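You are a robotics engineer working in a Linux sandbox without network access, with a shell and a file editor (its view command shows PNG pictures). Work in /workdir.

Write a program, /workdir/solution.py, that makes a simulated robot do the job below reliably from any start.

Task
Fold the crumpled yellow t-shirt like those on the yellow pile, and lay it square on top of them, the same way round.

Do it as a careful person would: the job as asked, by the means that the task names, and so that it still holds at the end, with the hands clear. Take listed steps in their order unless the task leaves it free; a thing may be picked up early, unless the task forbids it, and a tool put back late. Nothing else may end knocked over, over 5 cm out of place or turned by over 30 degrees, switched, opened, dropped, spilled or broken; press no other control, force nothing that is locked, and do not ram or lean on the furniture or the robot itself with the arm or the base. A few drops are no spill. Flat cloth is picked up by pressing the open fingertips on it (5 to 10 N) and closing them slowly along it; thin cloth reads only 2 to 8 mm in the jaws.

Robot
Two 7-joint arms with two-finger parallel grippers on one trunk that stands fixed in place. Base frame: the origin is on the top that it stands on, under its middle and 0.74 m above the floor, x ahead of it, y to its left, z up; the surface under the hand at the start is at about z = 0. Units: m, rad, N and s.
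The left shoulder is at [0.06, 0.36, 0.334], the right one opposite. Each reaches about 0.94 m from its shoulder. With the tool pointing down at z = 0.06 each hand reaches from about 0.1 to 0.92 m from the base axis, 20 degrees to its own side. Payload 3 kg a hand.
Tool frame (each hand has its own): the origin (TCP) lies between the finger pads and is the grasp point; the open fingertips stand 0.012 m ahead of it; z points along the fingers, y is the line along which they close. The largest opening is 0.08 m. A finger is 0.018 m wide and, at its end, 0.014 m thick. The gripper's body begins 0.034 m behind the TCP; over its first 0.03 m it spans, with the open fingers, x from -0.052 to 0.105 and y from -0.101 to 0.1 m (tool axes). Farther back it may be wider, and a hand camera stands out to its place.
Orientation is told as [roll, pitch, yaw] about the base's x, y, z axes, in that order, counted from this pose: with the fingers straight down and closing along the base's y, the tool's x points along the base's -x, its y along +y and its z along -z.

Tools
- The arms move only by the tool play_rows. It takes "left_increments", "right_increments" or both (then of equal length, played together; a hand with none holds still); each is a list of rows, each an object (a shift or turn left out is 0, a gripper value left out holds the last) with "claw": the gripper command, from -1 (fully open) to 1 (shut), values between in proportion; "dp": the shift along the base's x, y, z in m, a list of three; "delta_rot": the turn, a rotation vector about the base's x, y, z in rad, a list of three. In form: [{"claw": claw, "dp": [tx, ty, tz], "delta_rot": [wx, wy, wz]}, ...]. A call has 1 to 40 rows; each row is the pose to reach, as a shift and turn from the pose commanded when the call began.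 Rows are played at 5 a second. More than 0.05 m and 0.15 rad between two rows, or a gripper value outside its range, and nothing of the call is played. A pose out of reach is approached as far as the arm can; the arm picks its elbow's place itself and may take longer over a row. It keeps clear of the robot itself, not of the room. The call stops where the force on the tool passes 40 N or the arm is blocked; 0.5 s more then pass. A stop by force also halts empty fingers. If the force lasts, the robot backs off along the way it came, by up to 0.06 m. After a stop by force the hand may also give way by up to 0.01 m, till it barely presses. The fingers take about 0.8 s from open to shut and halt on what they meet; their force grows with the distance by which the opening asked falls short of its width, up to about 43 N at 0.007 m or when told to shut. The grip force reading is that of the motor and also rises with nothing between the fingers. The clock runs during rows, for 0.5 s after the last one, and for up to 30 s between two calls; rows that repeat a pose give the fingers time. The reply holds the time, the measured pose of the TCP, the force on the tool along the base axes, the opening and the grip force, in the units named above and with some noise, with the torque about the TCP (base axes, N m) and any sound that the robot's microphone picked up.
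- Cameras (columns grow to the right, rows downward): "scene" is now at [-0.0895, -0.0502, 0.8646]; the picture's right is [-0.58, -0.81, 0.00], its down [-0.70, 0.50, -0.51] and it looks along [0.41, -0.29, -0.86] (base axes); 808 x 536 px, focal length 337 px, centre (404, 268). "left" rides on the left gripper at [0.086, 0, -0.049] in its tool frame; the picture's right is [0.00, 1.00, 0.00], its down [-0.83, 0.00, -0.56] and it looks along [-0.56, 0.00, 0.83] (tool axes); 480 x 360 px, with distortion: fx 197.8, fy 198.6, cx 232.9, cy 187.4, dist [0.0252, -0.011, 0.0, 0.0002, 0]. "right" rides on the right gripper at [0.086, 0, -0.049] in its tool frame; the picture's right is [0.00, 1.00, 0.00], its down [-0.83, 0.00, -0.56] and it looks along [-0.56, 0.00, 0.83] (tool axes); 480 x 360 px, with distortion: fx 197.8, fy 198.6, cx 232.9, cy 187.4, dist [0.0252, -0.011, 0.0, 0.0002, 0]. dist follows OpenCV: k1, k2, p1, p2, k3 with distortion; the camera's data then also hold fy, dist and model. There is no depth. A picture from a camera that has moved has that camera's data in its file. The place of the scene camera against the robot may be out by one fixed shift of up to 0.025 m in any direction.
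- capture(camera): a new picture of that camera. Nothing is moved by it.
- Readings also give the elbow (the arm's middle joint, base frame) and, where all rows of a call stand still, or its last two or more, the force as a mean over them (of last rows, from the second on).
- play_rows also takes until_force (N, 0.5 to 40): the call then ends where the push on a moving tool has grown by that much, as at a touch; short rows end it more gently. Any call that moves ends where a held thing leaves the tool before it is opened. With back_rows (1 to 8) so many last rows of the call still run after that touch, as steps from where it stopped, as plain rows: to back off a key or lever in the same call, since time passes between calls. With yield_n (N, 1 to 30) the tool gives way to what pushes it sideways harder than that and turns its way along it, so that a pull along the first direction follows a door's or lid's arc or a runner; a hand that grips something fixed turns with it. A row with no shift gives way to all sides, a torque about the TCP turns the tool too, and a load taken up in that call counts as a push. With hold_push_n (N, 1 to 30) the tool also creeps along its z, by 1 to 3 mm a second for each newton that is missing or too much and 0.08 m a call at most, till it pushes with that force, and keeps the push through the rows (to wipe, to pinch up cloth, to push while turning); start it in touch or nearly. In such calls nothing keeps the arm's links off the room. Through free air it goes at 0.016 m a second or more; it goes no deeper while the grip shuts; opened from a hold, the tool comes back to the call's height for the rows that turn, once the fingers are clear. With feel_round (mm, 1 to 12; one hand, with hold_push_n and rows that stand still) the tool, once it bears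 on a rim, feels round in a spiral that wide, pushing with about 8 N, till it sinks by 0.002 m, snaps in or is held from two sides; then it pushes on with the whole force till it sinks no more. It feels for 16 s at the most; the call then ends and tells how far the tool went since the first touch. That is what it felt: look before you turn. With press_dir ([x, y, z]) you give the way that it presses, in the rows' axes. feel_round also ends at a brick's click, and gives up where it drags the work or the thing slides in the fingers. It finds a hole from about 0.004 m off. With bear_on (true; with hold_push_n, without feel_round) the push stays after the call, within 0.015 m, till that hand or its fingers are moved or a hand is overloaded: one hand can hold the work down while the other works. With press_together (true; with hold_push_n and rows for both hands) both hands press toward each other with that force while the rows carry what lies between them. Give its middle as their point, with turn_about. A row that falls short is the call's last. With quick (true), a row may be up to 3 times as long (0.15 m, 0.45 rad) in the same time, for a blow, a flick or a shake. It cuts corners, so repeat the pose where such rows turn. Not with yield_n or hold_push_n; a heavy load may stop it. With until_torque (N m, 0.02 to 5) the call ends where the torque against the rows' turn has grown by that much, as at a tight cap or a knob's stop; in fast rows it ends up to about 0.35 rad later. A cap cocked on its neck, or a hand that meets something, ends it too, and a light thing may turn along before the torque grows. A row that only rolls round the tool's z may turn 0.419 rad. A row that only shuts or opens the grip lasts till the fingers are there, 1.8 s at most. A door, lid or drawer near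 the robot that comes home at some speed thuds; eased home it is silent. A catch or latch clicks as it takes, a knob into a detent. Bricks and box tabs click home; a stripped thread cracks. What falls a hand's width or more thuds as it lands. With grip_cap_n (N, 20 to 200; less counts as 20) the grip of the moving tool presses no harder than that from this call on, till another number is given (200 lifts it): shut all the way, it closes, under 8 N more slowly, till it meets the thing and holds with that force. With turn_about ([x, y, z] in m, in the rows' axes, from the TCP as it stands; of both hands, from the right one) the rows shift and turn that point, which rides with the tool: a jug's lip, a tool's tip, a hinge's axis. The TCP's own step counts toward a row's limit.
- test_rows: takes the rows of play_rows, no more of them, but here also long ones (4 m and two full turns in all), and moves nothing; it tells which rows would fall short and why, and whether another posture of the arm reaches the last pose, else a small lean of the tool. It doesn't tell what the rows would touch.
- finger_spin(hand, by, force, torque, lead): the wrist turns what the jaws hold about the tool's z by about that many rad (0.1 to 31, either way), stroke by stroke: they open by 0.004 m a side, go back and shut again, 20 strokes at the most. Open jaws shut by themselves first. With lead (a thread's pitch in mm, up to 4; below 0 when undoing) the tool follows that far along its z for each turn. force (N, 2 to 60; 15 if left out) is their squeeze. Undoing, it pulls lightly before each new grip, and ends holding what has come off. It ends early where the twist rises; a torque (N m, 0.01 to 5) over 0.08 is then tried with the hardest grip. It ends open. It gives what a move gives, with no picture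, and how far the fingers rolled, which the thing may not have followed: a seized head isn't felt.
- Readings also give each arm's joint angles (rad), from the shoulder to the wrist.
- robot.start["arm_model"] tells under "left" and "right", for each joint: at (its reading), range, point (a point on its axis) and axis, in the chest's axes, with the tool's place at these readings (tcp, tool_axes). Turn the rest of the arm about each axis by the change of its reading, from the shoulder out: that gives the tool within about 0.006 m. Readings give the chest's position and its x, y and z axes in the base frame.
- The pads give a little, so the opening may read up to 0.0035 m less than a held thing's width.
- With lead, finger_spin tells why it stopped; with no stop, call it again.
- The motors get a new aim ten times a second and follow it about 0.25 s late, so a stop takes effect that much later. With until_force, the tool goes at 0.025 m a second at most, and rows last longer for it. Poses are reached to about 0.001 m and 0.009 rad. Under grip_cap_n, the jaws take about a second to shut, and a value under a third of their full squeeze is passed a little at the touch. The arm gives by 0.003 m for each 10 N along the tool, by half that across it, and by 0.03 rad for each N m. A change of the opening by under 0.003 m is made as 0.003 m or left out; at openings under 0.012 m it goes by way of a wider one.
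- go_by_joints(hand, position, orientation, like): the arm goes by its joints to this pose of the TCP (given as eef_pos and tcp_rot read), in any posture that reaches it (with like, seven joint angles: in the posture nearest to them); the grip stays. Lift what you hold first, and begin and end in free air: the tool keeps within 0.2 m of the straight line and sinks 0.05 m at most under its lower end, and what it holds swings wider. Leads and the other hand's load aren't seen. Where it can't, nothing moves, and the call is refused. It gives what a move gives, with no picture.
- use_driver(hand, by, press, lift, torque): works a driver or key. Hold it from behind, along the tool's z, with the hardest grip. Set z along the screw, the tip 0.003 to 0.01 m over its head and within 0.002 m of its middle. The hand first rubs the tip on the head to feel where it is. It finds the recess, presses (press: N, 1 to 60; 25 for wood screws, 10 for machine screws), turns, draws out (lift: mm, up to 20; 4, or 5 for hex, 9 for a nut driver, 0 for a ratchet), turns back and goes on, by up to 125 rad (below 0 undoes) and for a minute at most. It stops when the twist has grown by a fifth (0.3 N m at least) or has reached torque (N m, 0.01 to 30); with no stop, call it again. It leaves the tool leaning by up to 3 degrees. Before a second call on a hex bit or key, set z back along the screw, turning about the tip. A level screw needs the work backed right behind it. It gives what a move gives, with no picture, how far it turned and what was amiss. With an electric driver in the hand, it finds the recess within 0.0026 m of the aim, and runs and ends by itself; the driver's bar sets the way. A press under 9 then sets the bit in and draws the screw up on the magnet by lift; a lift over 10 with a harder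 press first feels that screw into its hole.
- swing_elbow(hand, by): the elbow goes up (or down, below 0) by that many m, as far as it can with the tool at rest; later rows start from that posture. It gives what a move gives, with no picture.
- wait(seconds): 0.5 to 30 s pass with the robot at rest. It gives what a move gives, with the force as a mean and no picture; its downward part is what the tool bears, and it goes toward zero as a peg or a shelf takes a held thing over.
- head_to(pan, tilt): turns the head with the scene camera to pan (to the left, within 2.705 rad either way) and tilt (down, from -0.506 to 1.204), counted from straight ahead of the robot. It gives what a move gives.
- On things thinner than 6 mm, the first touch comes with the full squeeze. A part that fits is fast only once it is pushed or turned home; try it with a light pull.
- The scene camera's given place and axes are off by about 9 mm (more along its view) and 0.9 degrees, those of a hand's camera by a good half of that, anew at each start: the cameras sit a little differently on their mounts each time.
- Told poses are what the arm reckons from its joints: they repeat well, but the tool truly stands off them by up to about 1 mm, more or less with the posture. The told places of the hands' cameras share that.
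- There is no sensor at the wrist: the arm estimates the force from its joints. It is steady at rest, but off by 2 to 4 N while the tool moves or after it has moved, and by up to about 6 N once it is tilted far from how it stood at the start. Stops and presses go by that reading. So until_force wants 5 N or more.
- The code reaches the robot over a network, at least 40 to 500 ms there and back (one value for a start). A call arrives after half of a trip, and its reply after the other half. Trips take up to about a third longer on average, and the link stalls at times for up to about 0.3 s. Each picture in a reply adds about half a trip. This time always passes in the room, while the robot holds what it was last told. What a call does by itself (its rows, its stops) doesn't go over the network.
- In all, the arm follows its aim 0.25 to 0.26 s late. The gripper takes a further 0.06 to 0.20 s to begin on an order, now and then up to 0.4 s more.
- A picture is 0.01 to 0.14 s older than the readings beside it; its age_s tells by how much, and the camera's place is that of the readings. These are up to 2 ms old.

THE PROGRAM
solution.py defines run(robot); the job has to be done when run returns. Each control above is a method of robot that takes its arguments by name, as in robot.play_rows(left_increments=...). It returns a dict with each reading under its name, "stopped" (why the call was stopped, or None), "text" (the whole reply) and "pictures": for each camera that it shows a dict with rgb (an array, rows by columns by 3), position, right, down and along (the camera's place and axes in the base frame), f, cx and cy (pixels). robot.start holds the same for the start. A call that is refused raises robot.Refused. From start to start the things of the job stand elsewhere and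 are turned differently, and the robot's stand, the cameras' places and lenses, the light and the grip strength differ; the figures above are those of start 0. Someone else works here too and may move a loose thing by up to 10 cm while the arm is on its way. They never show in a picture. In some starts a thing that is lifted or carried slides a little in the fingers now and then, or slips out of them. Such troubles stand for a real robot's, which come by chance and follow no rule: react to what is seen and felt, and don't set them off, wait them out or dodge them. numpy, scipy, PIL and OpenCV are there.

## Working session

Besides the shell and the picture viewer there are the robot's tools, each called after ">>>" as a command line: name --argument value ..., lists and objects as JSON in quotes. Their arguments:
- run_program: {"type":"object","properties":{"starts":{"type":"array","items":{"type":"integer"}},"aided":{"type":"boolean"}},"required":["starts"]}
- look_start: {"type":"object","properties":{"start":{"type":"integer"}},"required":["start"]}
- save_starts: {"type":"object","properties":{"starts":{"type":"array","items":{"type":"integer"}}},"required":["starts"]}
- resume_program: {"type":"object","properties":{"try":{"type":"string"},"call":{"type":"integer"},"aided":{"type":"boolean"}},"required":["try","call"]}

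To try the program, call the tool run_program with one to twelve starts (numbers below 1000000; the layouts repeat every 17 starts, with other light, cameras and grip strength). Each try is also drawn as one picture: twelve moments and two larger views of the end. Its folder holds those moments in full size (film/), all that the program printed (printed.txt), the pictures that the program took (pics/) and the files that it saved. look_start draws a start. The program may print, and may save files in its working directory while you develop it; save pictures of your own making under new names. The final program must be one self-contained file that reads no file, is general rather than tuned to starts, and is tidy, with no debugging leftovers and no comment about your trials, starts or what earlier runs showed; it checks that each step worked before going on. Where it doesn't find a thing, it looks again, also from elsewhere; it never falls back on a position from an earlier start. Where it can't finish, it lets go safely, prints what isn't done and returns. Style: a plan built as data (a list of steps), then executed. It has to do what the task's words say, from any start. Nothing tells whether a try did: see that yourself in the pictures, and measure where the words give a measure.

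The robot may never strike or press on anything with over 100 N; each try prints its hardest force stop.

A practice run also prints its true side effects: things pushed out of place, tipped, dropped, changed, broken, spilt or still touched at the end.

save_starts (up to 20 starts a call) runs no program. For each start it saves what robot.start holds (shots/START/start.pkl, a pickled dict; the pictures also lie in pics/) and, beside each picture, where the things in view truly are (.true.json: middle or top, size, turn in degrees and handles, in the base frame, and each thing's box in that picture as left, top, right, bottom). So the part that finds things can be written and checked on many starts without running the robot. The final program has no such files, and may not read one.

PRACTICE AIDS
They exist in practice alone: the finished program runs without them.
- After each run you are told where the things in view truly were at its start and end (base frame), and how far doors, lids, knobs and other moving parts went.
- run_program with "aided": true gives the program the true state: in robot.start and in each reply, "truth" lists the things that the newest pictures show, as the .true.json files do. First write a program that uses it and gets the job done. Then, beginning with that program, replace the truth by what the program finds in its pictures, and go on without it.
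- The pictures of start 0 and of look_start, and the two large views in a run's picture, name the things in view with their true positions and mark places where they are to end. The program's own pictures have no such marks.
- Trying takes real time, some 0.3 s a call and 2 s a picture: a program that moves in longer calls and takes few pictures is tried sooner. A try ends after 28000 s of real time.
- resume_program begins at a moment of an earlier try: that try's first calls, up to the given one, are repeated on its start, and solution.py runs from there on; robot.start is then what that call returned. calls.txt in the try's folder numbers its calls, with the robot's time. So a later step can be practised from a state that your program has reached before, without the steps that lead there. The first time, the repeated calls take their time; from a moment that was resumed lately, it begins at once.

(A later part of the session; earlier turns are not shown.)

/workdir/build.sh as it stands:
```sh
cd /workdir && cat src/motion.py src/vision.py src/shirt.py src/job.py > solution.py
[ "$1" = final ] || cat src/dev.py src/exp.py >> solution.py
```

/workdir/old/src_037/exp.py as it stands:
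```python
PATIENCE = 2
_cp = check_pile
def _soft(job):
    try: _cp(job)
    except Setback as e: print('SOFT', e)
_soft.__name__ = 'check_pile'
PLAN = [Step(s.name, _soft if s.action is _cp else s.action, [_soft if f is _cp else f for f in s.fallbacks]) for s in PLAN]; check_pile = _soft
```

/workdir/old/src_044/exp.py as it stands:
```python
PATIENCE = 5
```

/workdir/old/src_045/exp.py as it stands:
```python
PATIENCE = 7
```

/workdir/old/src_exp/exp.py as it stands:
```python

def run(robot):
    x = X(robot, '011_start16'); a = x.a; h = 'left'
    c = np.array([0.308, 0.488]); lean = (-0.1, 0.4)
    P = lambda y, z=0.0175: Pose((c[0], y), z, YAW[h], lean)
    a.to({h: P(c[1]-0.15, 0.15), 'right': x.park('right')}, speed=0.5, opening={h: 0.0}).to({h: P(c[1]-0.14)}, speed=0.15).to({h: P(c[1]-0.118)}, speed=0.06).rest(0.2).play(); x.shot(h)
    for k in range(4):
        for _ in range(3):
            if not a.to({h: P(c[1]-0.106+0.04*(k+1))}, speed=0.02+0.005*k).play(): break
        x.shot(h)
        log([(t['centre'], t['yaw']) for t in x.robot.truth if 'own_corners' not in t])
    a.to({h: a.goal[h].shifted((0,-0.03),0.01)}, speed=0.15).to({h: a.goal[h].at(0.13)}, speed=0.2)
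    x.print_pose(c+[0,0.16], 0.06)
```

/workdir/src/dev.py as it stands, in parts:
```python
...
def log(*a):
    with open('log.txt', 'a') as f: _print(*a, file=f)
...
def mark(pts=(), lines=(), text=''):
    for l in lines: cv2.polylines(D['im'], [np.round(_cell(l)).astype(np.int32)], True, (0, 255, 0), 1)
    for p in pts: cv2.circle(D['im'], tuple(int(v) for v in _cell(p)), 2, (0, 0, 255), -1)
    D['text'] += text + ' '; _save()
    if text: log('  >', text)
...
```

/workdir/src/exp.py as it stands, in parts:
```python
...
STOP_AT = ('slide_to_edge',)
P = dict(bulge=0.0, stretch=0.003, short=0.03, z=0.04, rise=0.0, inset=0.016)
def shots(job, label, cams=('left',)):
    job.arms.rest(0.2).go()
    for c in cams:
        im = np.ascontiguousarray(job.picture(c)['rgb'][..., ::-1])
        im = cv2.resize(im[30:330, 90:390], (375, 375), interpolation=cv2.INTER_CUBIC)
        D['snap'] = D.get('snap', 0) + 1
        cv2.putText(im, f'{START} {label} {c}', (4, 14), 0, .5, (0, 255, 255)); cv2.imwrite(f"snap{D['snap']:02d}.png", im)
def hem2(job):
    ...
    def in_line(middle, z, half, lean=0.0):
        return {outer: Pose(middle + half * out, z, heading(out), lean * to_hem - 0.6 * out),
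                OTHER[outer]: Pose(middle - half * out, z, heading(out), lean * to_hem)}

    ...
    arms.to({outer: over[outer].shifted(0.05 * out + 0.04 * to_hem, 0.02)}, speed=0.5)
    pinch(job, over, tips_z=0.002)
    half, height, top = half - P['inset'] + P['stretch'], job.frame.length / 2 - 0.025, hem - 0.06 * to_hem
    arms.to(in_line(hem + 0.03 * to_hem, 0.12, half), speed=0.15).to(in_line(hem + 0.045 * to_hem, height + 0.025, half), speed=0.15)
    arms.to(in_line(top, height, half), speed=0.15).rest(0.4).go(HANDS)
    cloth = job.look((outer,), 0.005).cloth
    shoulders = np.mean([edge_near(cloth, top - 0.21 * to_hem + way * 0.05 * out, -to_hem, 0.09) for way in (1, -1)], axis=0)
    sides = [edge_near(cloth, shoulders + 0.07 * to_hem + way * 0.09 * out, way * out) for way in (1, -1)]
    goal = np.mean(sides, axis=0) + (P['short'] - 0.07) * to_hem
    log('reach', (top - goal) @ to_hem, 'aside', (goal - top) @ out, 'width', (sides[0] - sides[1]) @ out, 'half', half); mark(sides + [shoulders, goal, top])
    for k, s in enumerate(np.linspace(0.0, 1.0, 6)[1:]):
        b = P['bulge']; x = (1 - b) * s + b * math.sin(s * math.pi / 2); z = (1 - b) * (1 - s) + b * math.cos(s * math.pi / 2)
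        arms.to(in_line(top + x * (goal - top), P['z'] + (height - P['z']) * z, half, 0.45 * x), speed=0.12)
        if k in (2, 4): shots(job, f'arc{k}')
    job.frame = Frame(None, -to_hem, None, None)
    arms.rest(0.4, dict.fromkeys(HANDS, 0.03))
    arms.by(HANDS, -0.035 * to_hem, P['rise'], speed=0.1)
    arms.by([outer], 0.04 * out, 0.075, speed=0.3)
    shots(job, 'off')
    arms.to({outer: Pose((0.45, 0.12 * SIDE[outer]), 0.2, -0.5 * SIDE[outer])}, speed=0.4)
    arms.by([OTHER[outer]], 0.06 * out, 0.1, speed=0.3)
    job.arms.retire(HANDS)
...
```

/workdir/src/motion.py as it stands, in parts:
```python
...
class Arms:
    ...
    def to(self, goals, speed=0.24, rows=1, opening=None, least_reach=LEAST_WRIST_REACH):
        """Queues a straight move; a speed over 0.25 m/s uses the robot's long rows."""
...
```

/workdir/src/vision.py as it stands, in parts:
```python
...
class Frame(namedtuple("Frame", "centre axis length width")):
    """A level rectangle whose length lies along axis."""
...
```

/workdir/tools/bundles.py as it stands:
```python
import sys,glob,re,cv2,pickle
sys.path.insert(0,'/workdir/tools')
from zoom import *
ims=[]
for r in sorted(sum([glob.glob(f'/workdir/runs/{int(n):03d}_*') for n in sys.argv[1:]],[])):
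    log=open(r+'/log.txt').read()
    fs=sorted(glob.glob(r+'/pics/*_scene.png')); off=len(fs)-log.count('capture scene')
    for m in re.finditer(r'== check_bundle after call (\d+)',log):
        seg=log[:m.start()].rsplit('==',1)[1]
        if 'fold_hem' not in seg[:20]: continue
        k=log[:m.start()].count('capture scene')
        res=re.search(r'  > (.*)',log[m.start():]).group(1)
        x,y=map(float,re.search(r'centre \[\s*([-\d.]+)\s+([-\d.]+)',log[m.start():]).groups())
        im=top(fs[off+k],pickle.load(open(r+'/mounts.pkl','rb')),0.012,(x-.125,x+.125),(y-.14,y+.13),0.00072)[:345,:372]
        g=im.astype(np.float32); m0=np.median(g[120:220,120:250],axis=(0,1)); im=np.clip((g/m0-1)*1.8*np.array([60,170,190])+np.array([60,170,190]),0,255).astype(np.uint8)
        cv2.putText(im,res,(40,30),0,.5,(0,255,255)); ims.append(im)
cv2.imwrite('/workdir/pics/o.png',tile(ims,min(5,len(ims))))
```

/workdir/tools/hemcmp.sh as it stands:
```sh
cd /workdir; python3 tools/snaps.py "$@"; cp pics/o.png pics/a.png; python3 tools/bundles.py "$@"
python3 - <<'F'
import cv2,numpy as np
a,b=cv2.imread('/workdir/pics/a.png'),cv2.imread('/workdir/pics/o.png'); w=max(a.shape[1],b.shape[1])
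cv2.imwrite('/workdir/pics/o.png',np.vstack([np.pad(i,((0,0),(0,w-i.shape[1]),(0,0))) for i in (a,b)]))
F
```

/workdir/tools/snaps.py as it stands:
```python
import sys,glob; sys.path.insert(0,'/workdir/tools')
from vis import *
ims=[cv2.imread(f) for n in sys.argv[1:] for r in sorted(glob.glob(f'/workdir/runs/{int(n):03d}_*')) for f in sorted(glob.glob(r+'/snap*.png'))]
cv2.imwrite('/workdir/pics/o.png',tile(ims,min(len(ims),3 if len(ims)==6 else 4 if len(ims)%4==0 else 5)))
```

>>> resume_program --try "046_start85" --call 95

```text
start 85: the program ran to its end; ended at 291 s after 16 calls; force stops 0; side effects: tee pile was pushed out of place; picture: runs/057_start85/film.png
truly, at the start (base frame, m): yellow t-shirt middle [0.245, -0.162, 0.026], its own corners (two of the hem, then the upper outer ends) [[0.227, -0.155, 0.001], [0.26, -0.213, 0.001], [0.281, -0.25, 0.005], [0.181, -0.087, 0.001]], the middle of its top edge [0.243, -0.277, 0.001], 24% lying open
truly, at the end (base frame, m): yellow t-shirt middle [0.283, 0.05, 0.013], its own corners (two of the hem, then the upper outer ends) [[0.241, -0.057, 0.007], [0.321, -0.045, 0.007], [0.228, 0.022, 0.009], [0.34, 0.024, 0.01]], the middle of its top edge [0.282, -0.064, 0.002], 26% lying open; folded yellow t-shirt middle [0.274, 0.372, 0.031], turned 93.0 degrees; folded yellow t-shirt middle [0.26, 0.374, 0.01], turned 87.0 degrees
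Couldn't jump: jump
```

>>> resume_program --try "046_start44" --call 121

```text
start 44: the program ran to its end; ended at 315 s after 16 calls; force stops 0; side effects: none; picture: runs/058_start44/film.png
truly, at the start (base frame, m): yellow t-shirt middle [0.274, -0.002, 0.026], its own corners (two of the hem, then the upper outer ends) [[0.257, 0.004, 0.001], [0.291, -0.053, 0.001], [0.314, -0.088, 0.005], [0.207, 0.07, 0.001]], the middle of its top edge [0.277, -0.117, 0.001], 24% lying open
truly, at the end (base frame, m): yellow t-shirt middle [0.27, 0.047, 0.011], its own corners (two of the hem, then the upper outer ends) [[0.233, -0.066, 0.012], [0.323, -0.065, 0.008], [0.221, 0.036, 0.013], [0.307, 0.03, 0.007]], the middle of its top edge [0.278, -0.06, 0.002], 28% lying open; folded yellow t-shirt middle [0.305, 0.354, 0.031], turned 92.0 degrees; folded yellow t-shirt middle [0.295, 0.35, 0.01], turned 89.0 degrees
Couldn't jump: jump
```

```bash
cd /workdir; sh tools/hemcmp.sh 57 58; grep -h "^  >\|^!!\|^reach" runs/057_*/log.txt runs/058_*/log.txt
```

```text
!! Couldn't jump: jump
reach 0.17925000000000005 aside -0.0067499999999999635 width 0.18150000000000008 half 0.07475000000000002
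  > 0.213x0.184 +0.009 -0.010 -90.7
!! Couldn't jump: jump
reach 0.16800000000000007 aside -0.012250000000000044 width 0.18650000000000003 half 0.07975000000000002
  > 0.207x0.196 +0.009 -0.008 -90.2
```

View /workdir/pics/o.png

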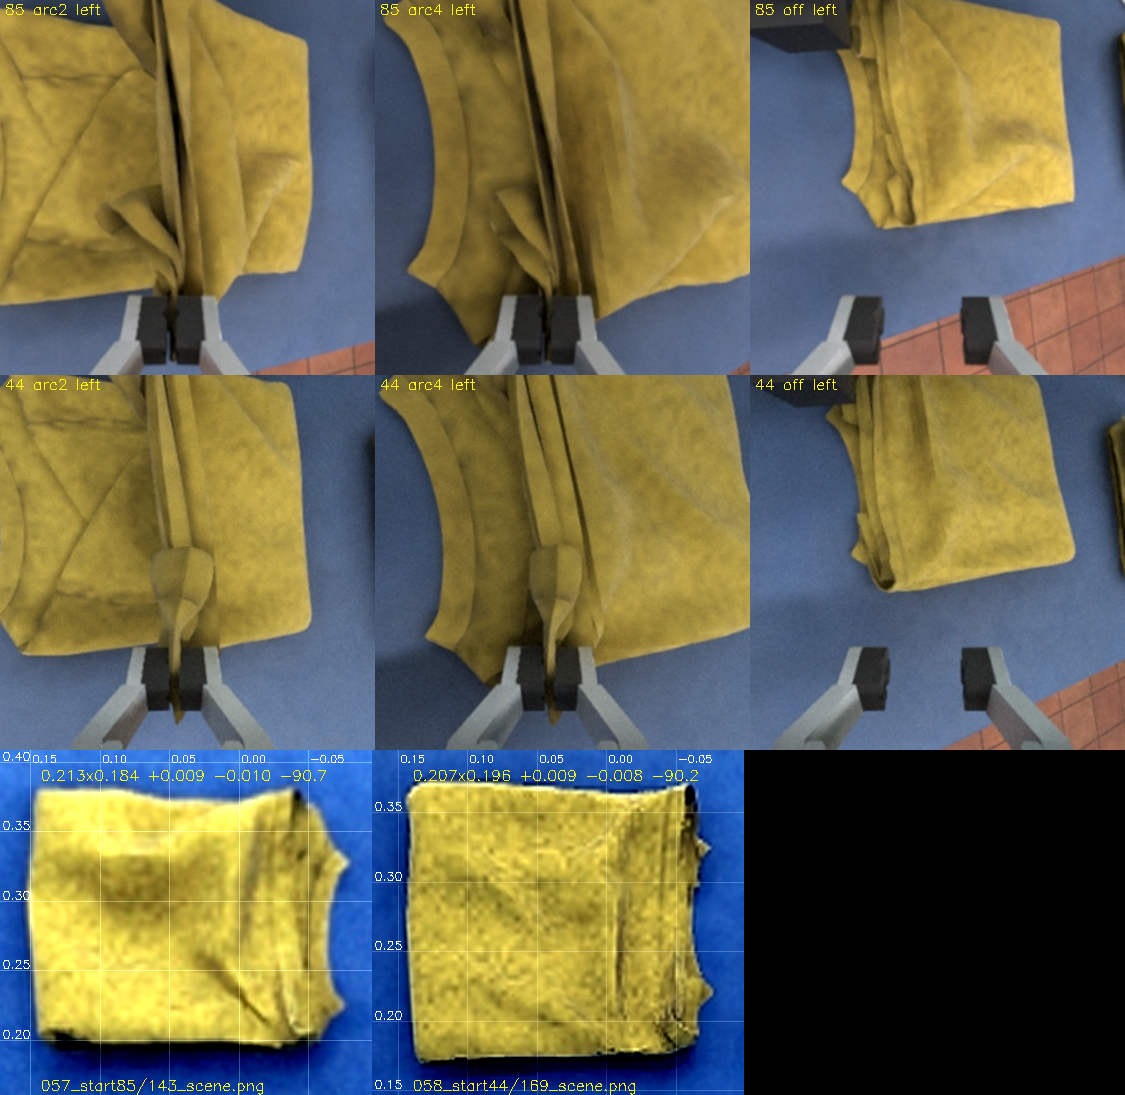

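```bash
cd /workdir && python3 - <<'E'
s=open('src/exp.py').read()
a=s.index("    goal = np.mean(sides"); b=s.index("    job.frame = Frame(None, -to_hem")
s=s[:a]+'''    goal = np.mean(sides, axis=0) + (P['short'] - 0.07) * to_hem + 0.003 * out
    log('reach', (top - goal) @ to_hem, 'aside', (goal - top) @ out, 'width', (sides[0] - sides[1]) @ out, 'half', half); mark(sides + [shoulders, goal, top])
    arms.to(in_line(goal + P['last'] * to_hem, P['z'] + 0.005, half, 0.4), speed=0.12)
    shots(job, 'low')
    arms.to(in_line(goal, P['z'], half, 0.45), speed=0.08)
    shots(job, 'end')
'''+s[b:]
s=s.replace("short=0.03, z=0.04, rise=0.0","short=0.032, z=0.04, rise=0.0, last=0.03")
open('src/exp.py','w').write(s)
E
sh build.sh
```

```text
(no output)
```

>>> resume_program --try "046_start85" --call 95

```text
start 85: the program ran to its end; ended at 313 s after 23 calls; force stops 0; side effects: none; picture: runs/059_start85/film.png
truly, at the start (base frame, m): yellow t-shirt middle [0.245, -0.162, 0.026], its own corners (two of the hem, then the upper outer ends) [[0.227, -0.155, 0.001], [0.26, -0.213, 0.001], [0.281, -0.25, 0.005], [0.181, -0.087, 0.001]], the middle of its top edge [0.243, -0.277, 0.001], 24% lying open
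truly, at the end (base frame, m): yellow t-shirt middle [0.275, 0.02, 0.012], its own corners (two of the hem, then the upper outer ends) [[0.24, -0.08, 0.015], [0.318, -0.06, 0.01], [0.22, -0.014, 0.01], [0.333, -0.008, 0.008]], the middle of its top edge [0.277, -0.097, 0.002], 26% lying open; folded yellow t-shirt middle [0.274, 0.203, 0.031], turned 94.0 degrees; folded yellow t-shirt middle [0.26, 0.201, 0.01], turned 88.0 degrees
Couldn't jump: jump
Couldn't fold the hem up to the shoulders: a hand fell short
undone ['fold the hem up to the shoulders', 'check the folded shirt', "slide it to the table's edge", 'bring the pile within reach of both hands', 'lay the shirt on the pile', 'smooth the collar', 'check the pile']
```

>>> resume_program --try "046_start44" --call 121

```text
start 44: the program ran to its end; ended at 320 s after 18 calls; force stops 0; side effects: none; picture: runs/060_start44/film.png
truly, at the start (base frame, m): yellow t-shirt middle [0.274, -0.002, 0.026], its own corners (two of the hem, then the upper outer ends) [[0.257, 0.004, 0.001], [0.291, -0.053, 0.001], [0.314, -0.088, 0.005], [0.207, 0.07, 0.001]], the middle of its top edge [0.277, -0.117, 0.001], 24% lying open
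truly, at the end (base frame, m): yellow t-shirt middle [0.273, 0.049, 0.011], its own corners (two of the hem, then the upper outer ends) [[0.234, -0.056, 0.016], [0.325, -0.062, 0.009], [0.222, 0.038, 0.013], [0.308, 0.029, 0.007]], the middle of its top edge [0.277, -0.061, 0.002], 28% lying open; folded yellow t-shirt middle [0.305, 0.354, 0.031], turned 92.0 degrees; folded yellow t-shirt middle [0.295, 0.35, 0.01], turned 89.0 degrees
Couldn't jump: jump
Couldn't fold the hem up to the shoulders: a hand fell short
undone ['fold the hem up to the shoulders', 'check the folded shirt', "slide it to the table's edge", 'bring the pile within reach of both hands', 'lay the shirt on the pile', 'smooth the collar', 'check the pile']
```

>>> resume_program --try "045_start43" --call 84

```text
start 43: the program ran to its end; ended at 247 s after 16 calls; force stops 0; side effects: none; picture: runs/061_start43/film.png
truly, at the start (base frame, m): yellow t-shirt middle [0.285, -0.027, 0.026], its own corners (two of the hem, then the upper outer ends) [[0.267, -0.025, 0.001], [0.313, -0.073, 0.001], [0.342, -0.103, 0.005], [0.204, 0.03, 0.001]], the middle of its top edge [0.312, -0.139, 0.001], 24% lying open
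truly, at the end (base frame, m): yellow t-shirt middle [0.281, 0.052, 0.012], its own corners (two of the hem, then the upper outer ends) [[0.236, -0.052, 0.006], [0.315, -0.048, 0.007], [0.228, 0.028, 0.01], [0.328, 0.02, 0.005]], the middle of its top edge [0.275, -0.059, 0.002], 28% lying open; folded yellow t-shirt middle [0.305, 0.355, 0.031], turned 90.0 degrees; folded yellow t-shirt middle [0.295, 0.352, 0.01], turned 88.0 degrees
Couldn't jump: jump
```

```bash
cd /workdir; sed -i 's/3 if len(ims)==6/3 if len(ims) in (6,9)/' tools/snaps.py; sh tools/hemcmp.sh 59 60 61; grep -h "^  >\|^!!\|^reach" runs/059_*/log.txt runs/060_*/log.txt runs/061_*/log.txt
```

```text
!! Couldn't jump: jump
reach 0.17000000000000007 aside -0.009749999999999964 width 0.1815000000000001 half 0.07475000000000002
!! Couldn't fold the hem up to the shoulders: a hand fell short
  > [0.273 0.368] 3.5 sea 4.7
  > [0.273 0.199] 4.5 sea 5.6
!! undone ['fold the hem up to the shoulders', 'check the folded shirt', "slide it to the table's edge", 'bring the pile within reach of both hands', 'lay the shirt on the pile', 'smooth the collar', 'check the pile']
!! Couldn't jump: jump
reach 0.16600000000000006 aside -0.00925 width 0.18650000000000003 half 0.07975000000000002
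!! Couldn't fold the hem up to the shoulders: a hand fell short
!! undone ['fold the hem up to the shoulders', 'check the folded shirt', "slide it to the table's edge", 'bring the pile within reach of both hands', 'lay the shirt on the pile', 'smooth the collar', 'check the pile']
!! Couldn't jump: jump
reach 0.17625000000000007 aside -0.0007499999999999958 width 0.18750000000000014 half 0.07925000000000007
  > 0.212x0.187 +0.010 -0.015 -92.4
```

View /workdir/pics/o.png

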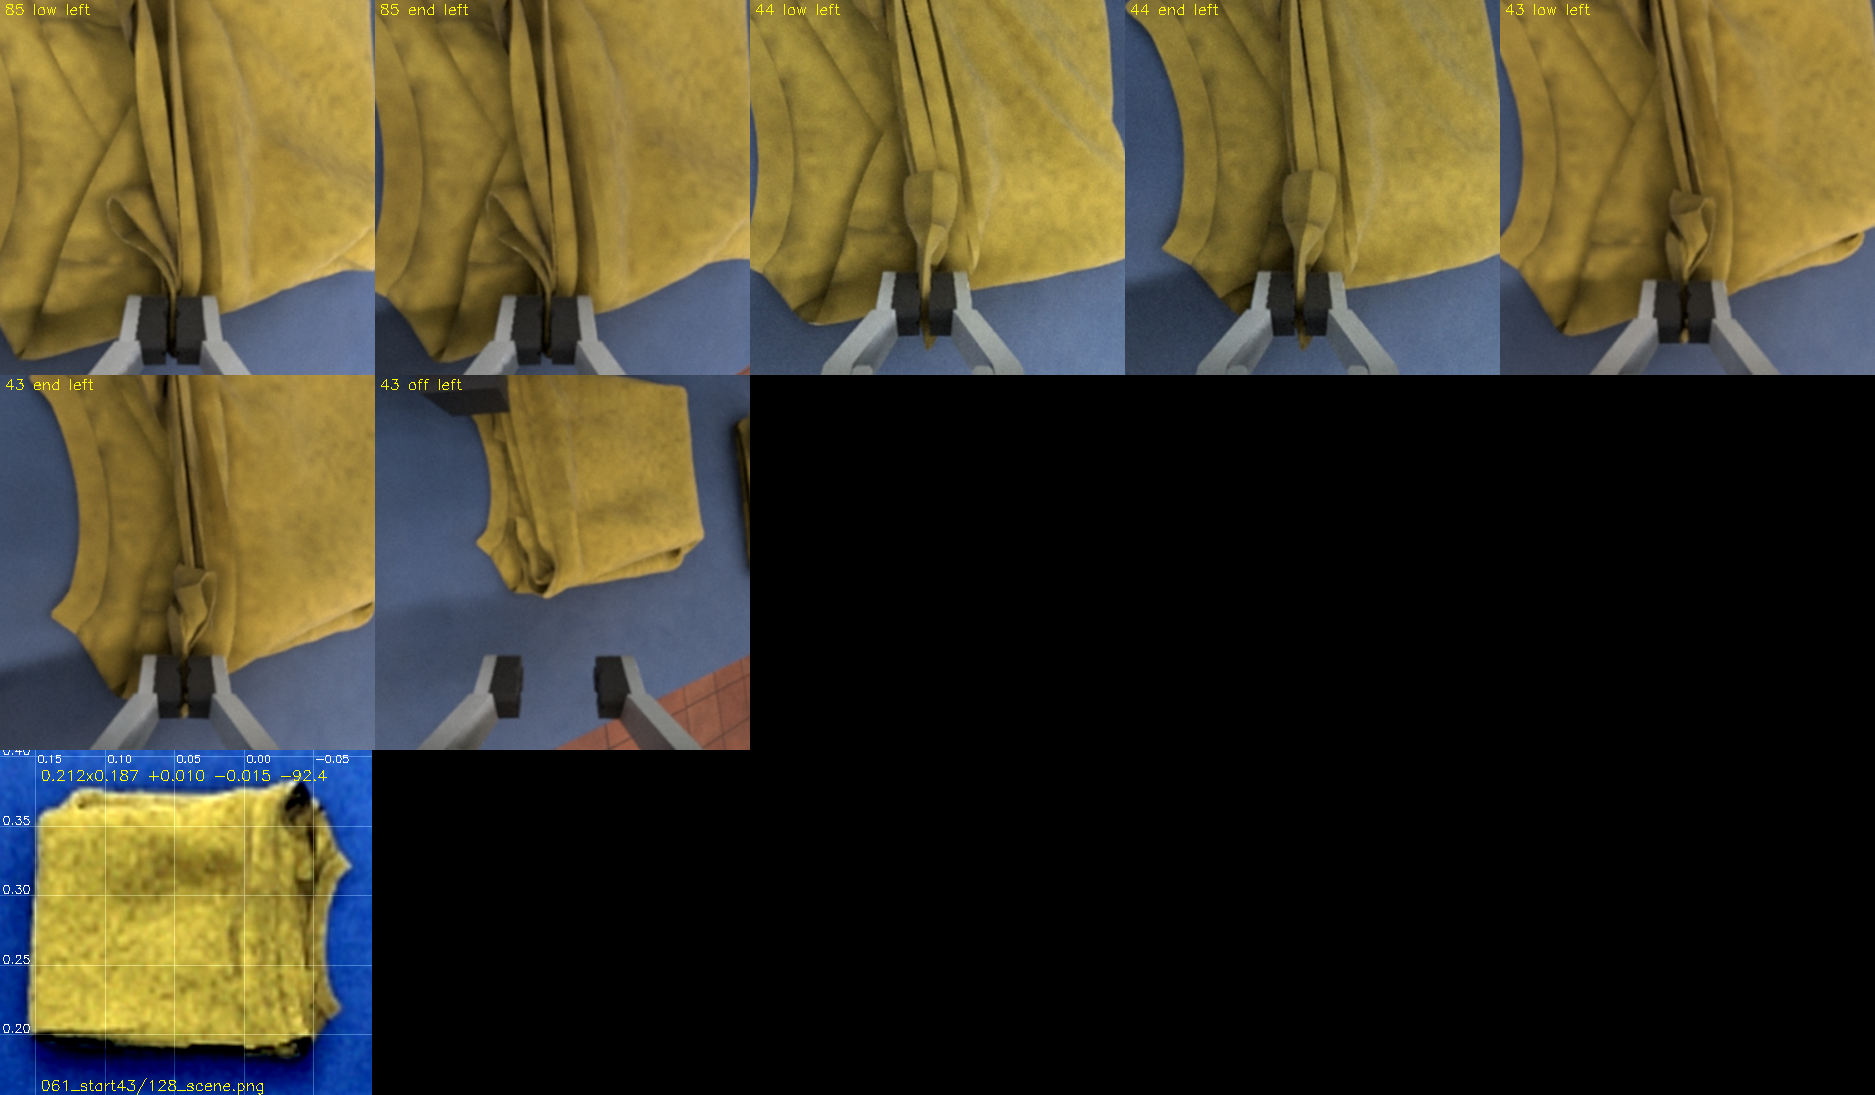

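```bash
cd /workdir && ls runs | tail -8 && tail -30 runs/059_*/log.txt && tail -30 runs/060_*/log.txt && cat src/exp.py
```

```text
054_start44
055_start85
056_start44
057_start85
058_start44
059_start85
060_start44
061_start43
      ['stops so far: 1, the hardest at 40 N']
== return_pile after call 16 clock 289.7
#17 play_rows  real 126 clock 293.3 
      l [0.3745, 0.3683, 0.3004] [-0.004, 0.55, -0.005] F[-0.6, -1.8, 0.8] w0.0499 g0.1
        ql [-0.312, -0.33, 0.278, 2.456, 0.051, 1.555, -0.094]
      ['stops so far: 1, the hardest at 40 N']
#18 capture left real 127 clock None 
  > [0.273 0.368] 3.5 sea 4.7
#19 play_rows  real 129 clock 297.7 
      l [0.2735, 0.4888, 0.0175] [-0.002, 0.6, 1.567] F[-1.3, 0.1, 0.6] w0.0 g31.1
        ql [-0.714, 0.271, 0.014, 2.81, 0.805, 0.637, 0.079]
      ['stops so far: 1, the hardest at 40 N']
#20 play_rows  real 145 clock 305.9 
      l [0.2736, 0.3051, 0.0201] [0.277, 0.588, 1.653] F[-0.5, -0.2, -0.3] w0.0 g30.9
        ql [-0.379, 0.244, 0.367, 2.923, 1.119, 0.56, 0.436]
      ['stops so far: 1, the hardest at 40 N']
#21 play_rows  real 151 clock 309.8 
      l [0.374, 0.2015, 0.3001] [0.0, 0.546, -0.007] F[0.1, -1.3, 0.8] w0.0797 g0.0
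        ql [-0.037, -0.251, 0.38, 2.375, 0.248, 1.534, 0.225]
      ['stops so far: 1, the hardest at 40 N']
#22 capture left real 152 clock None 
  > [0.273 0.199] 4.5 sea 5.6
== clear_hands after call 21 clock 309.8
#23 play_rows  real 154 clock 312.8 
      l [0.4008, 0.3003, 0.2599] [0.005, -0.005, -1.578] F[0.3, -1.3, 0.7] w0.0797 g0.1
        ql [0.101, -0.539, 0.073, 2.801, 0.054, 0.874, -1.447]
      r [0.3998, -0.2999, 0.2603] [0.002, -0.002, 1.571] F[-1.3, -1.2, -1.7] w0.05 g0.0
        qr [0.182, -0.539, -0.009, 2.8, -0.003, 0.885, -1.395]
      ['stops so far: 1, the hardest at 40 N']
!! undone ['fold the hem up to the shoulders', 'check the folded shirt', "slide it to the table's edge", 'bring the pile within reach of both hands', 'lay the shirt on the pile', 'smooth the collar', 'check the pile']
      r [0.1953, -0.024, 0.0436] [0.431, 0.0, -0.021] F[-1.4, 2.1, -0.3] w0.0505 g0.1
        qr [0.531, 0.466, 0.506, 2.948, -0.035, -0.581, 1.004]
#14 play_rows  real 74 clock 308.9 
      l [0.3542, -0.0463, 0.1601] [0.502, 0.574, 0.127] F[0.4, -0.7, 0.3] w0.0496 g0.0
        ql [0.583, 0.555, 0.342, 1.773, 0.01, 1.562, 0.916]
      r [0.1956, -0.0242, 0.16] [0.429, 0.309, 0.046] F[1.3, 0.8, -0.9] w0.0505 g0.1
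        qr [-0.951, 0.677, 1.651, 2.943, -0.62, 0.264, 1.33]
#15 play_rows  real 75 clock 311.8 
      l [0.399, 0.3009, 0.2605] [0.002, -0.003, -1.571] F[-1.3, -2.1, 0.6] w0.0496 g0.0
        ql [-0.087, -0.564, 0.272, 2.801, 0.19, 0.894, -1.545]
      r [0.4004, -0.3, 0.2603] [0.0, -0.002, 1.574] F[0.0, 2.8, -1.3] w0.0505 g0.0
        qr [-1.738, 1.279, 2.012, 2.697, -1.052, 1.487, -0.572]
#16 go_by_joints  real 76 clock 313.2 
      l [0.4005, 0.3004, 0.2606] [0.002, 0.003, -1.572] F[0.0, -1.4, 2.2] w0.0496 g0.0
        ql [0.176, -0.539, -0.002, 2.798, -0.005, 0.883, -1.395]
      r [0.4003, -0.3003, 0.2606] [0.0, 0.003, 1.569] F[-0.7, 1.8, -1.1] w0.0505 g0.0
        qr [-1.738, 1.276, 2.014, 2.697, -1.052, 1.489, -0.567]
#17 go_by_joints  real 79 clock 319.0 
      l [0.4004, 0.3004, 0.2606] [0.002, 0.003, -1.572] F[0.0, -1.0, 1.7] w0.0496 g0.0
        ql [0.176, -0.539, -0.002, 2.798, -0.005, 0.883, -1.396]
      r [0.3998, -0.2996, 0.2597] [-0.002, 0.003, 1.573] F[0.8, 1.1, -0.9] w0.0505 g0.0
        qr [0.173, -0.541, 0.005, 2.801, -0.002, 0.88, -1.395]
== return_pile after call 17 clock 319.0
== clear_hands after call 17 clock 319.0
#18 play_rows  real 80 clock 320.0 
      l [0.3998, 0.2998, 0.2594] [0.0, -0.005, -1.572] F[-1.1, -0.6, 2.6] w0.0496 g0.1
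        ql [0.18, -0.539, -0.005, 2.801, 0.003, 0.878, -1.4]
      r [0.3998, -0.2999, 0.2609] [-0.002, -0.005, 1.57] F[0.1, 1.7, -0.9] w0.0505 g0.1
        qr [0.175, -0.543, -0.002, 2.801, 0.005, 0.881, -1.401]
!! undone ['fold the hem up to the shoulders', 'check the folded shirt', "slide it to the table's edge", 'bring the pile within reach of both hands', 'lay the shirt on the pile', 'smooth the collar', 'check the pile']
PATIENCE = 1
RESUME = {85: '046_start85/job_095_fold_hem.pkl', 44: '046_start44/job_121_fold_hem.pkl', 43: '045_start43/job_084_fold_hem.pkl'}[START]
STOP_AT = ('slide_to_edge',)
P = dict(bulge=0.0, stretch=0.003, short=0.032, z=0.04, rise=0.0, last=0.03, inset=0.016)
def shots(job, label, cams=('left',)):
    job.arms.rest(0.2).go()
    for c in cams:
        im = np.ascontiguousarray(job.picture(c)['rgb'][..., ::-1])
        im = cv2.resize(im[30:330, 90:390], (375, 375), interpolation=cv2.INTER_CUBIC)
        D['snap'] = D.get('snap', 0) + 1
        cv2.putText(im, f'{START} {label} {c}', (4, 14), 0, .5, (0, 255, 255)); cv2.imwrite(f"snap{D['snap']:02d}.png", im)
def hem2(job):
    job.look(z=0.007); log(P)
    arms, to_hem = job.arms, job.frame.axis
    hem, half = end_of(job)
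    out = across(to_hem) * np.sign(across(to_hem)[0])
    outer = hand_at(to_hem[1])

    def in_line(middle, z, half, lean=0.0):
        return {outer: Pose(middle + half * out, z, heading(out), lean * to_hem - 0.6 * out),
                OTHER[outer]: Pose(middle - half * out, z, heading(out), lean * to_hem)}

    hem, over = hem - 0.009 * to_hem, in_line(hem - 0.009 * to_hem, 0.12, half - P['inset'])
    arms.to({outer: over[outer].shifted(0.05 * out + 0.04 * to_hem, 0.02)}, speed=0.5)
    pinch(job, over, tips_z=0.002)
    half, height, top = half - P['inset'] + P['stretch'], job.frame.length / 2 - 0.025, hem - 0.06 * to_hem
    arms.to(in_line(hem + 0.03 * to_hem, 0.12, half), speed=0.15).to(in_line(hem + 0.045 * to_hem, height + 0.025, half), speed=0.15)
    arms.to(in_line(top, height, half), speed=0.15).rest(0.4).go(HANDS)
    cloth = job.look((outer,), 0.005).cloth
    shoulders = np.mean([edge_near(cloth, top - 0.21 * to_hem + way * 0.05 * out, -to_hem, 0.09) for way in (1, -1)], axis=0)
    sides = [edge_near(cloth, shoulders + 0.07 * to_hem + way * 0.09 * out, way * out) for way in (1, -1)]
    goal = np.mean(sides, axis=0) + (P['short'] - 0.07) * to_hem + 0.003 * out
    log('reach', (top - goal) @ to_hem, 'aside', (goal - top) @ out, 'width', (sides[0] - sides[1]) @ out, 'half', half); mark(sides + [shoulders, goal, top])
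    arms.to(in_line(goal + P['last'] * to_hem, P['z'] + 0.005, half, 0.4), speed=0.12)
    shots(job, 'low')
    arms.to(in_line(goal, P['z'], half, 0.45), speed=0.08)
    shots(job, 'end')
    job.frame = Frame(None, -to_hem, None, None)
    arms.rest(0.4, dict.fromkeys(HANDS, 0.03))
    arms.by(HANDS, -0.035 * to_hem, P['rise'], speed=0.1)
    arms.by([outer], 0.04 * out, 0.075, speed=0.3)
    shots(job, 'off')
    arms.to({outer: Pose((0.45, 0.12 * SIDE[outer]), 0.2, -0.5 * SIDE[outer])}, speed=0.4)
    arms.by([OTHER[outer]], 0.06 * out, 0.1, speed=0.3)
    job.arms.retire(HANDS)
hem2.__name__ = 'fold_hem'
PLAN[:] = [Step(s.name, hem2 if s.action is fold_hem else s.action, s.fallbacks) for s in PLAN]
fold_hem = hem2
```

```bash
cd /workdir && wc -l src/*.py && cat src/motion.py
```

```text
  115 src/dev.py
   48 src/exp.py
  708 src/job.py
  245 src/motion.py
   96 src/shirt.py
  233 src/vision.py
 1445 total
"""Opens out a crumpled t-shirt, folds it like those on the pile and lays it on top of them."""

import math
from collections import Counter, namedtuple

import cv2
import numpy as np
from scipy import ndimage, optimize
from scipy.spatial.transform import Rotation

HANDS = ("left", "right")
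OTHER = {"left": "right", "right": "left"}
SIDE = {"left": 1.0, "right": -1.0}
OUTWARD = np.array([1.0, 0.0])


class Setback(Exception):
    """Something isn't as the plan needs it."""


def require(condition, trouble):
    if not condition:
        raise Setback(trouble)


def hand_at(y):
    return "left" if y > 0 else "right"


def unit(vector):
    vector = np.asarray(vector, float)
    return vector / max(np.linalg.norm(vector), 1e-9)


def heading(vector):
    return math.atan2(vector[1], vector[0])


def direction(angle):
    return np.array([math.cos(angle), math.sin(angle)])


def across(vector):
    """The vector turned a quarter turn to the left."""
    return np.array([-vector[1], vector[0]])


def wrap(angle, middle=0.0, period=2 * math.pi):
    return middle + (angle - middle + period / 2) % period - period / 2


# ---------------------------------------------------------------- arms

SHOULDER = {"left": np.array([0.06, 0.36, 0.334]), "right": np.array([0.06, -0.36, 0.334])}
UPPER_ARM, FOREARM, ELBOW_OFFSET = 0.3266, 0.3928, 0.2554
WRIST_BACK, WRIST_ASIDE = 0.207, 0.088
LEAST_WRIST_REACH = 0.245       # nearer to its shoulder, the arm swings its elbow round
MOST_WRIST_REACH = 0.70
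MOST_BACK_TILT = 0.55           # of the upper arm: a wall stands close behind the robot
INWARD_YAW = {"left": -math.pi / 2, "right": math.pi / 2}
GRIPPER_BODY = np.array([[x, side * y, 0.034] for side in (1, -1)
                         for x, y in ((0.035, 0.1), (-0.035, 0.1), (0.052, 0.04), (-0.105, 0.04))])
RESTING_JOINTS = [0.17, -0.54, 0.0, 2.8, 0.0, 0.88, -1.4]
HELD_WIDTHS = (0.0006, 0.02)    # what shut jaws read with cloth between them
MAX_ROWS = 40
ROW_TIME = 0.2


class Pose(namedtuple("Pose", "xy z yaw lean")):
    """A tool pose: the fingers are tipped toward the level vector lean, by its length in rad."""

    def __new__(cls, xy, z, yaw, lean=(0.0, 0.0)):
        return super().__new__(cls, np.array(xy, float), float(z), float(yaw), np.array(lean, float))

    @property
    def position(self):
        return np.append(self.xy, self.z)

    @property
    def rotation(self):
        return Rotation.from_rotvec([self.lean[1], -self.lean[0], 0.0]) * Rotation.from_rotvec([0.0, 0.0, self.yaw])

    @classmethod
    def of(cls, position, rotation, near_yaw):
        fingers = rotation.apply([0.0, 0.0, -1.0])
        lean = unit(fingers[:2]) * math.acos(np.clip(-fingers[2], -1, 1))
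        yaw = (cls((0, 0), 0, 0, lean).rotation.inv() * rotation).as_rotvec()[2]
        return cls(position[:2], position[2], wrap(yaw, near_yaw), lean)

    def at(self, z):
        return Pose(self.xy, z, self.yaw, self.lean)

    def shifted(self, xy, z=0.0):
        return Pose(self.xy + xy, self.z + z, self.yaw, self.lean)

    def toward(self, goal, share):
        return Pose(*(here + share * (there - here) for here, there in zip(self, goal)))


def resting(hand):
    return Pose((0.40, 0.30 * SIDE[hand]), 0.26, INWARD_YAW[hand])


def arm_posture(hand, position, leans):
    """The wrist's distance from the shoulder and the upper arm's backward tilt, for each lean of the tool."""
    angle = np.linalg.norm(leans, axis=1, keepdims=True)
    back = np.column_stack([-leans * np.sinc(angle / math.pi), np.cos(angle)])
    flange = position + WRIST_BACK * back - SHOULDER[hand]
    aside = np.array([0.0, 0.0, 0.3]) - flange
    aside -= back * (aside * back).sum(1, keepdims=True)
    wrist = flange + WRIST_ASIDE * aside / np.linalg.norm(aside, axis=1, keepdims=True)
    reach = np.linalg.norm(wrist, axis=1)
    spread = np.arccos(np.clip((UPPER_ARM ** 2 + reach ** 2 - FOREARM ** 2) / (2 * UPPER_ARM * reach), -1, 1))
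    return reach, spread + ELBOW_OFFSET - np.arccos(wrist[:, 2] / reach)


def easiest(hand, position, leans, least_reach=LEAST_WRIST_REACH):
    """The index of the first lean that suits the arm best."""
    reach, tilt = arm_posture(hand, position, leans)
    strain = np.max([0.0 * reach, least_reach - reach, reach - MOST_WRIST_REACH, 0.3 * (tilt - MOST_BACK_TILT)], axis=0)
    return int(strain.argmin())


def eased(hand, pose, least_reach=LEAST_WRIST_REACH):
    """The pose with its fingers tipped toward the robot as far as a cramped arm needs."""
    leans = pose.lean - np.outer(np.arange(0.0, 1.35, 0.005), OUTWARD)
    if arm_posture(hand, pose.position, leans[:1])[0][0] > MOST_WRIST_REACH:
        return pose
    return Pose(pose.xy, pose.z, pose.yaw, leans[easiest(hand, pose.position, leans, least_reach)])


def with_tips_at(hand, pose, z, gap):
    """The pose raised or lowered till the lowest corner of its open fingertips is at height z."""
    corners = [[x, y, -0.012] for x in (0.009, -0.009) for y in (gap / 2 + 0.007, -gap / 2 - 0.007)]
    return pose.at(z - eased(hand, pose.at(z + 0.015)).rotation.apply(corners)[:, 2].min())


class Arms:
    """Queues rows for both hands and plays them in as few calls as possible."""

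    def __init__(self, robot):
        self.robot = robot
        self.state = robot.start
        self.table_edge = math.inf
        self.forget()

    def forget(self):
        """Drops the queue and goes on from where the hands are."""
        self.goal = {hand: self.measured(hand) for hand in HANDS}
        self.aim = dict(self.goal)
        self.queue = []

    def measured(self, hand):
        rotation = Rotation.from_euler("xyz", self.state[hand + "_tcp_rot"])
        return Pose.of(self.state[hand + "_eef_pos"], rotation, 0.7 * INWARD_YAW[hand])

    def holds(self, hand):
        return HELD_WIDTHS[0] < self.state[hand + "_width"] < HELD_WIDTHS[1]

    def fitted(self, hand, pose, least_reach):
        """The pose as the arm can take it, with the gripper's body off the table."""
        pose = eased(hand, pose, least_reach)
        body = pose.rotation.apply(GRIPPER_BODY)
        over_table = pose.xy[0] + body[:, 0] < self.table_edge + 0.02
        return pose.at(np.max(0.004 - body[over_table, 2], initial=pose.z))

    def to(self, goals, speed=0.24, rows=1, opening=None, least_reach=LEAST_WRIST_REACH):
        """Queues a straight move; a speed over 0.25 m/s uses the robot's long rows."""
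        start, self.goal = self.goal, {**self.goal, **goals}

        def poses(share):
            return {**before, **{hand: self.fitted(hand, start[hand].toward(goals[hand], share), least_reach) for hand in goals}}

        before = self.queue[-1][0] if self.queue else self.aim
        step = speed * ROW_TIME
        shares = np.linspace(0.0, 1.0, 13)
        path = [before] + [poses(share) for share in shares[1:]]
        cost = np.cumsum([0.0] + [1e-6 + max(
            max(np.linalg.norm(b[hand].position - a[hand].position) / step,
                (b[hand].rotation * a[hand].rotation.inv()).magnitude() / np.clip(2.2 * step, 0.1, 0.3))
            for hand in HANDS) for a, b in zip(path, path[1:])])
        rows = max(rows, math.ceil(cost[-1]))
        claws = {hand: float(np.clip(1.0 - gap / 0.04, -1.0, 1.0)) for hand, gap in (opening or {}).items()}
        for share in np.interp(np.arange(1, rows + 1) / rows * cost[-1], cost, shares):
            self.queue.append((poses(share), claws, speed > 0.25))
        return self

    def by(self, hands, xy=(0.0, 0.0), z=0.0, **how):
        return self.to({hand: self.goal[hand].shifted(xy, z) for hand in hands}, **how)

    def rest(self, seconds, opening=None):
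        return self.to({}, rows=max(1, round(seconds / ROW_TIME)), opening=opening)

    def rows_for(self, hand, part):
        aim, rows = self.aim[hand], []
        for poses, claws, _ in part:
            rows.append({"dp": (poses[hand].position - aim.position).tolist(),
                         "delta_rot": (poses[hand].rotation * aim.rotation.inv()).as_rotvec().tolist()})
            if hand in claws:
                rows[-1]["claw"] = claws[hand]
        return rows if any("claw" in row or np.abs(row["dp"] + row["delta_rot"]).max() > 1e-6 for row in rows) else None

    def play(self, **options):
        """Plays the queue; returns why it was stopped, or None."""
        queue, self.queue = self.queue, []
        for first in range(0, len(queue), MAX_ROWS):
            part = queue[first:first + MAX_ROWS]
            rows = {hand: self.rows_for(hand, part) for hand in HANDS}
            moving = [hand for hand in HANDS if rows[hand]]
            if not moving:
                self.state = self.robot.wait(seconds=max(0.5, ROW_TIME * len(part)))
                continue
            quick = {"quick": True} if any(row[2] for row in part) else {}
            self.state = self.robot.play_rows(**{hand + "_increments": rows[hand] for hand in moving}, **quick, **options)
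            astray = any(np.linalg.norm(part[-1][0][hand].position - self.measured(hand).position) > 0.015 for hand in moving)
            if self.state["stopped"] or astray:
                self.aim.update({hand: self.measured(hand) for hand in moving})
                self.goal = dict(self.aim)
                return self.state["stopped"] or "a hand fell short"
            self.aim.update({hand: part[-1][0][hand] for hand in moving})
        return None

    def go(self, holding=()):
        """Plays the queue, which has to run to its end with cloth still in the holding hands."""
        trouble = self.play()
        require(not trouble, trouble)
        require(all(self.holds(hand) for hand in holding), "the cloth slipped out of the fingers")

    def shut(self, hands, gap):
        """Shuts the jaws, going on where the push on the table halts them; tells whether they all hold cloth."""
        for _ in range(3):
            if not self.rest(0.2, dict.fromkeys(hands, gap / 2)).rest(0.2, dict.fromkeys(hands, 0.0)).play():
                break
        return all(self.holds(hand) for hand in hands)

    def retire(self, hands):
        """Takes hands to their resting places, going by the joints where an elbow or a wrist has swung round."""
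        self.to({hand: resting(hand) for hand in hands}, speed=0.5).play()
        require(not self.state["stopped"], self.state["stopped"])
        for hand in hands:
            pose, angles = resting(hand), self.state[hand + "_joint angles"]
            if abs(angles[2]) > 0.2 or abs(angles[4]) > 1.0 or np.linalg.norm(self.aim[hand].position - pose.position) > 0.015:
                self.state = self.robot.go_by_joints(hand=hand, position=pose.position.tolist(), orientation=[0.0, 0.0, pose.yaw],
                                                     like=RESTING_JOINTS)
                self.aim[hand] = self.goal[hand] = self.measured(hand)
```

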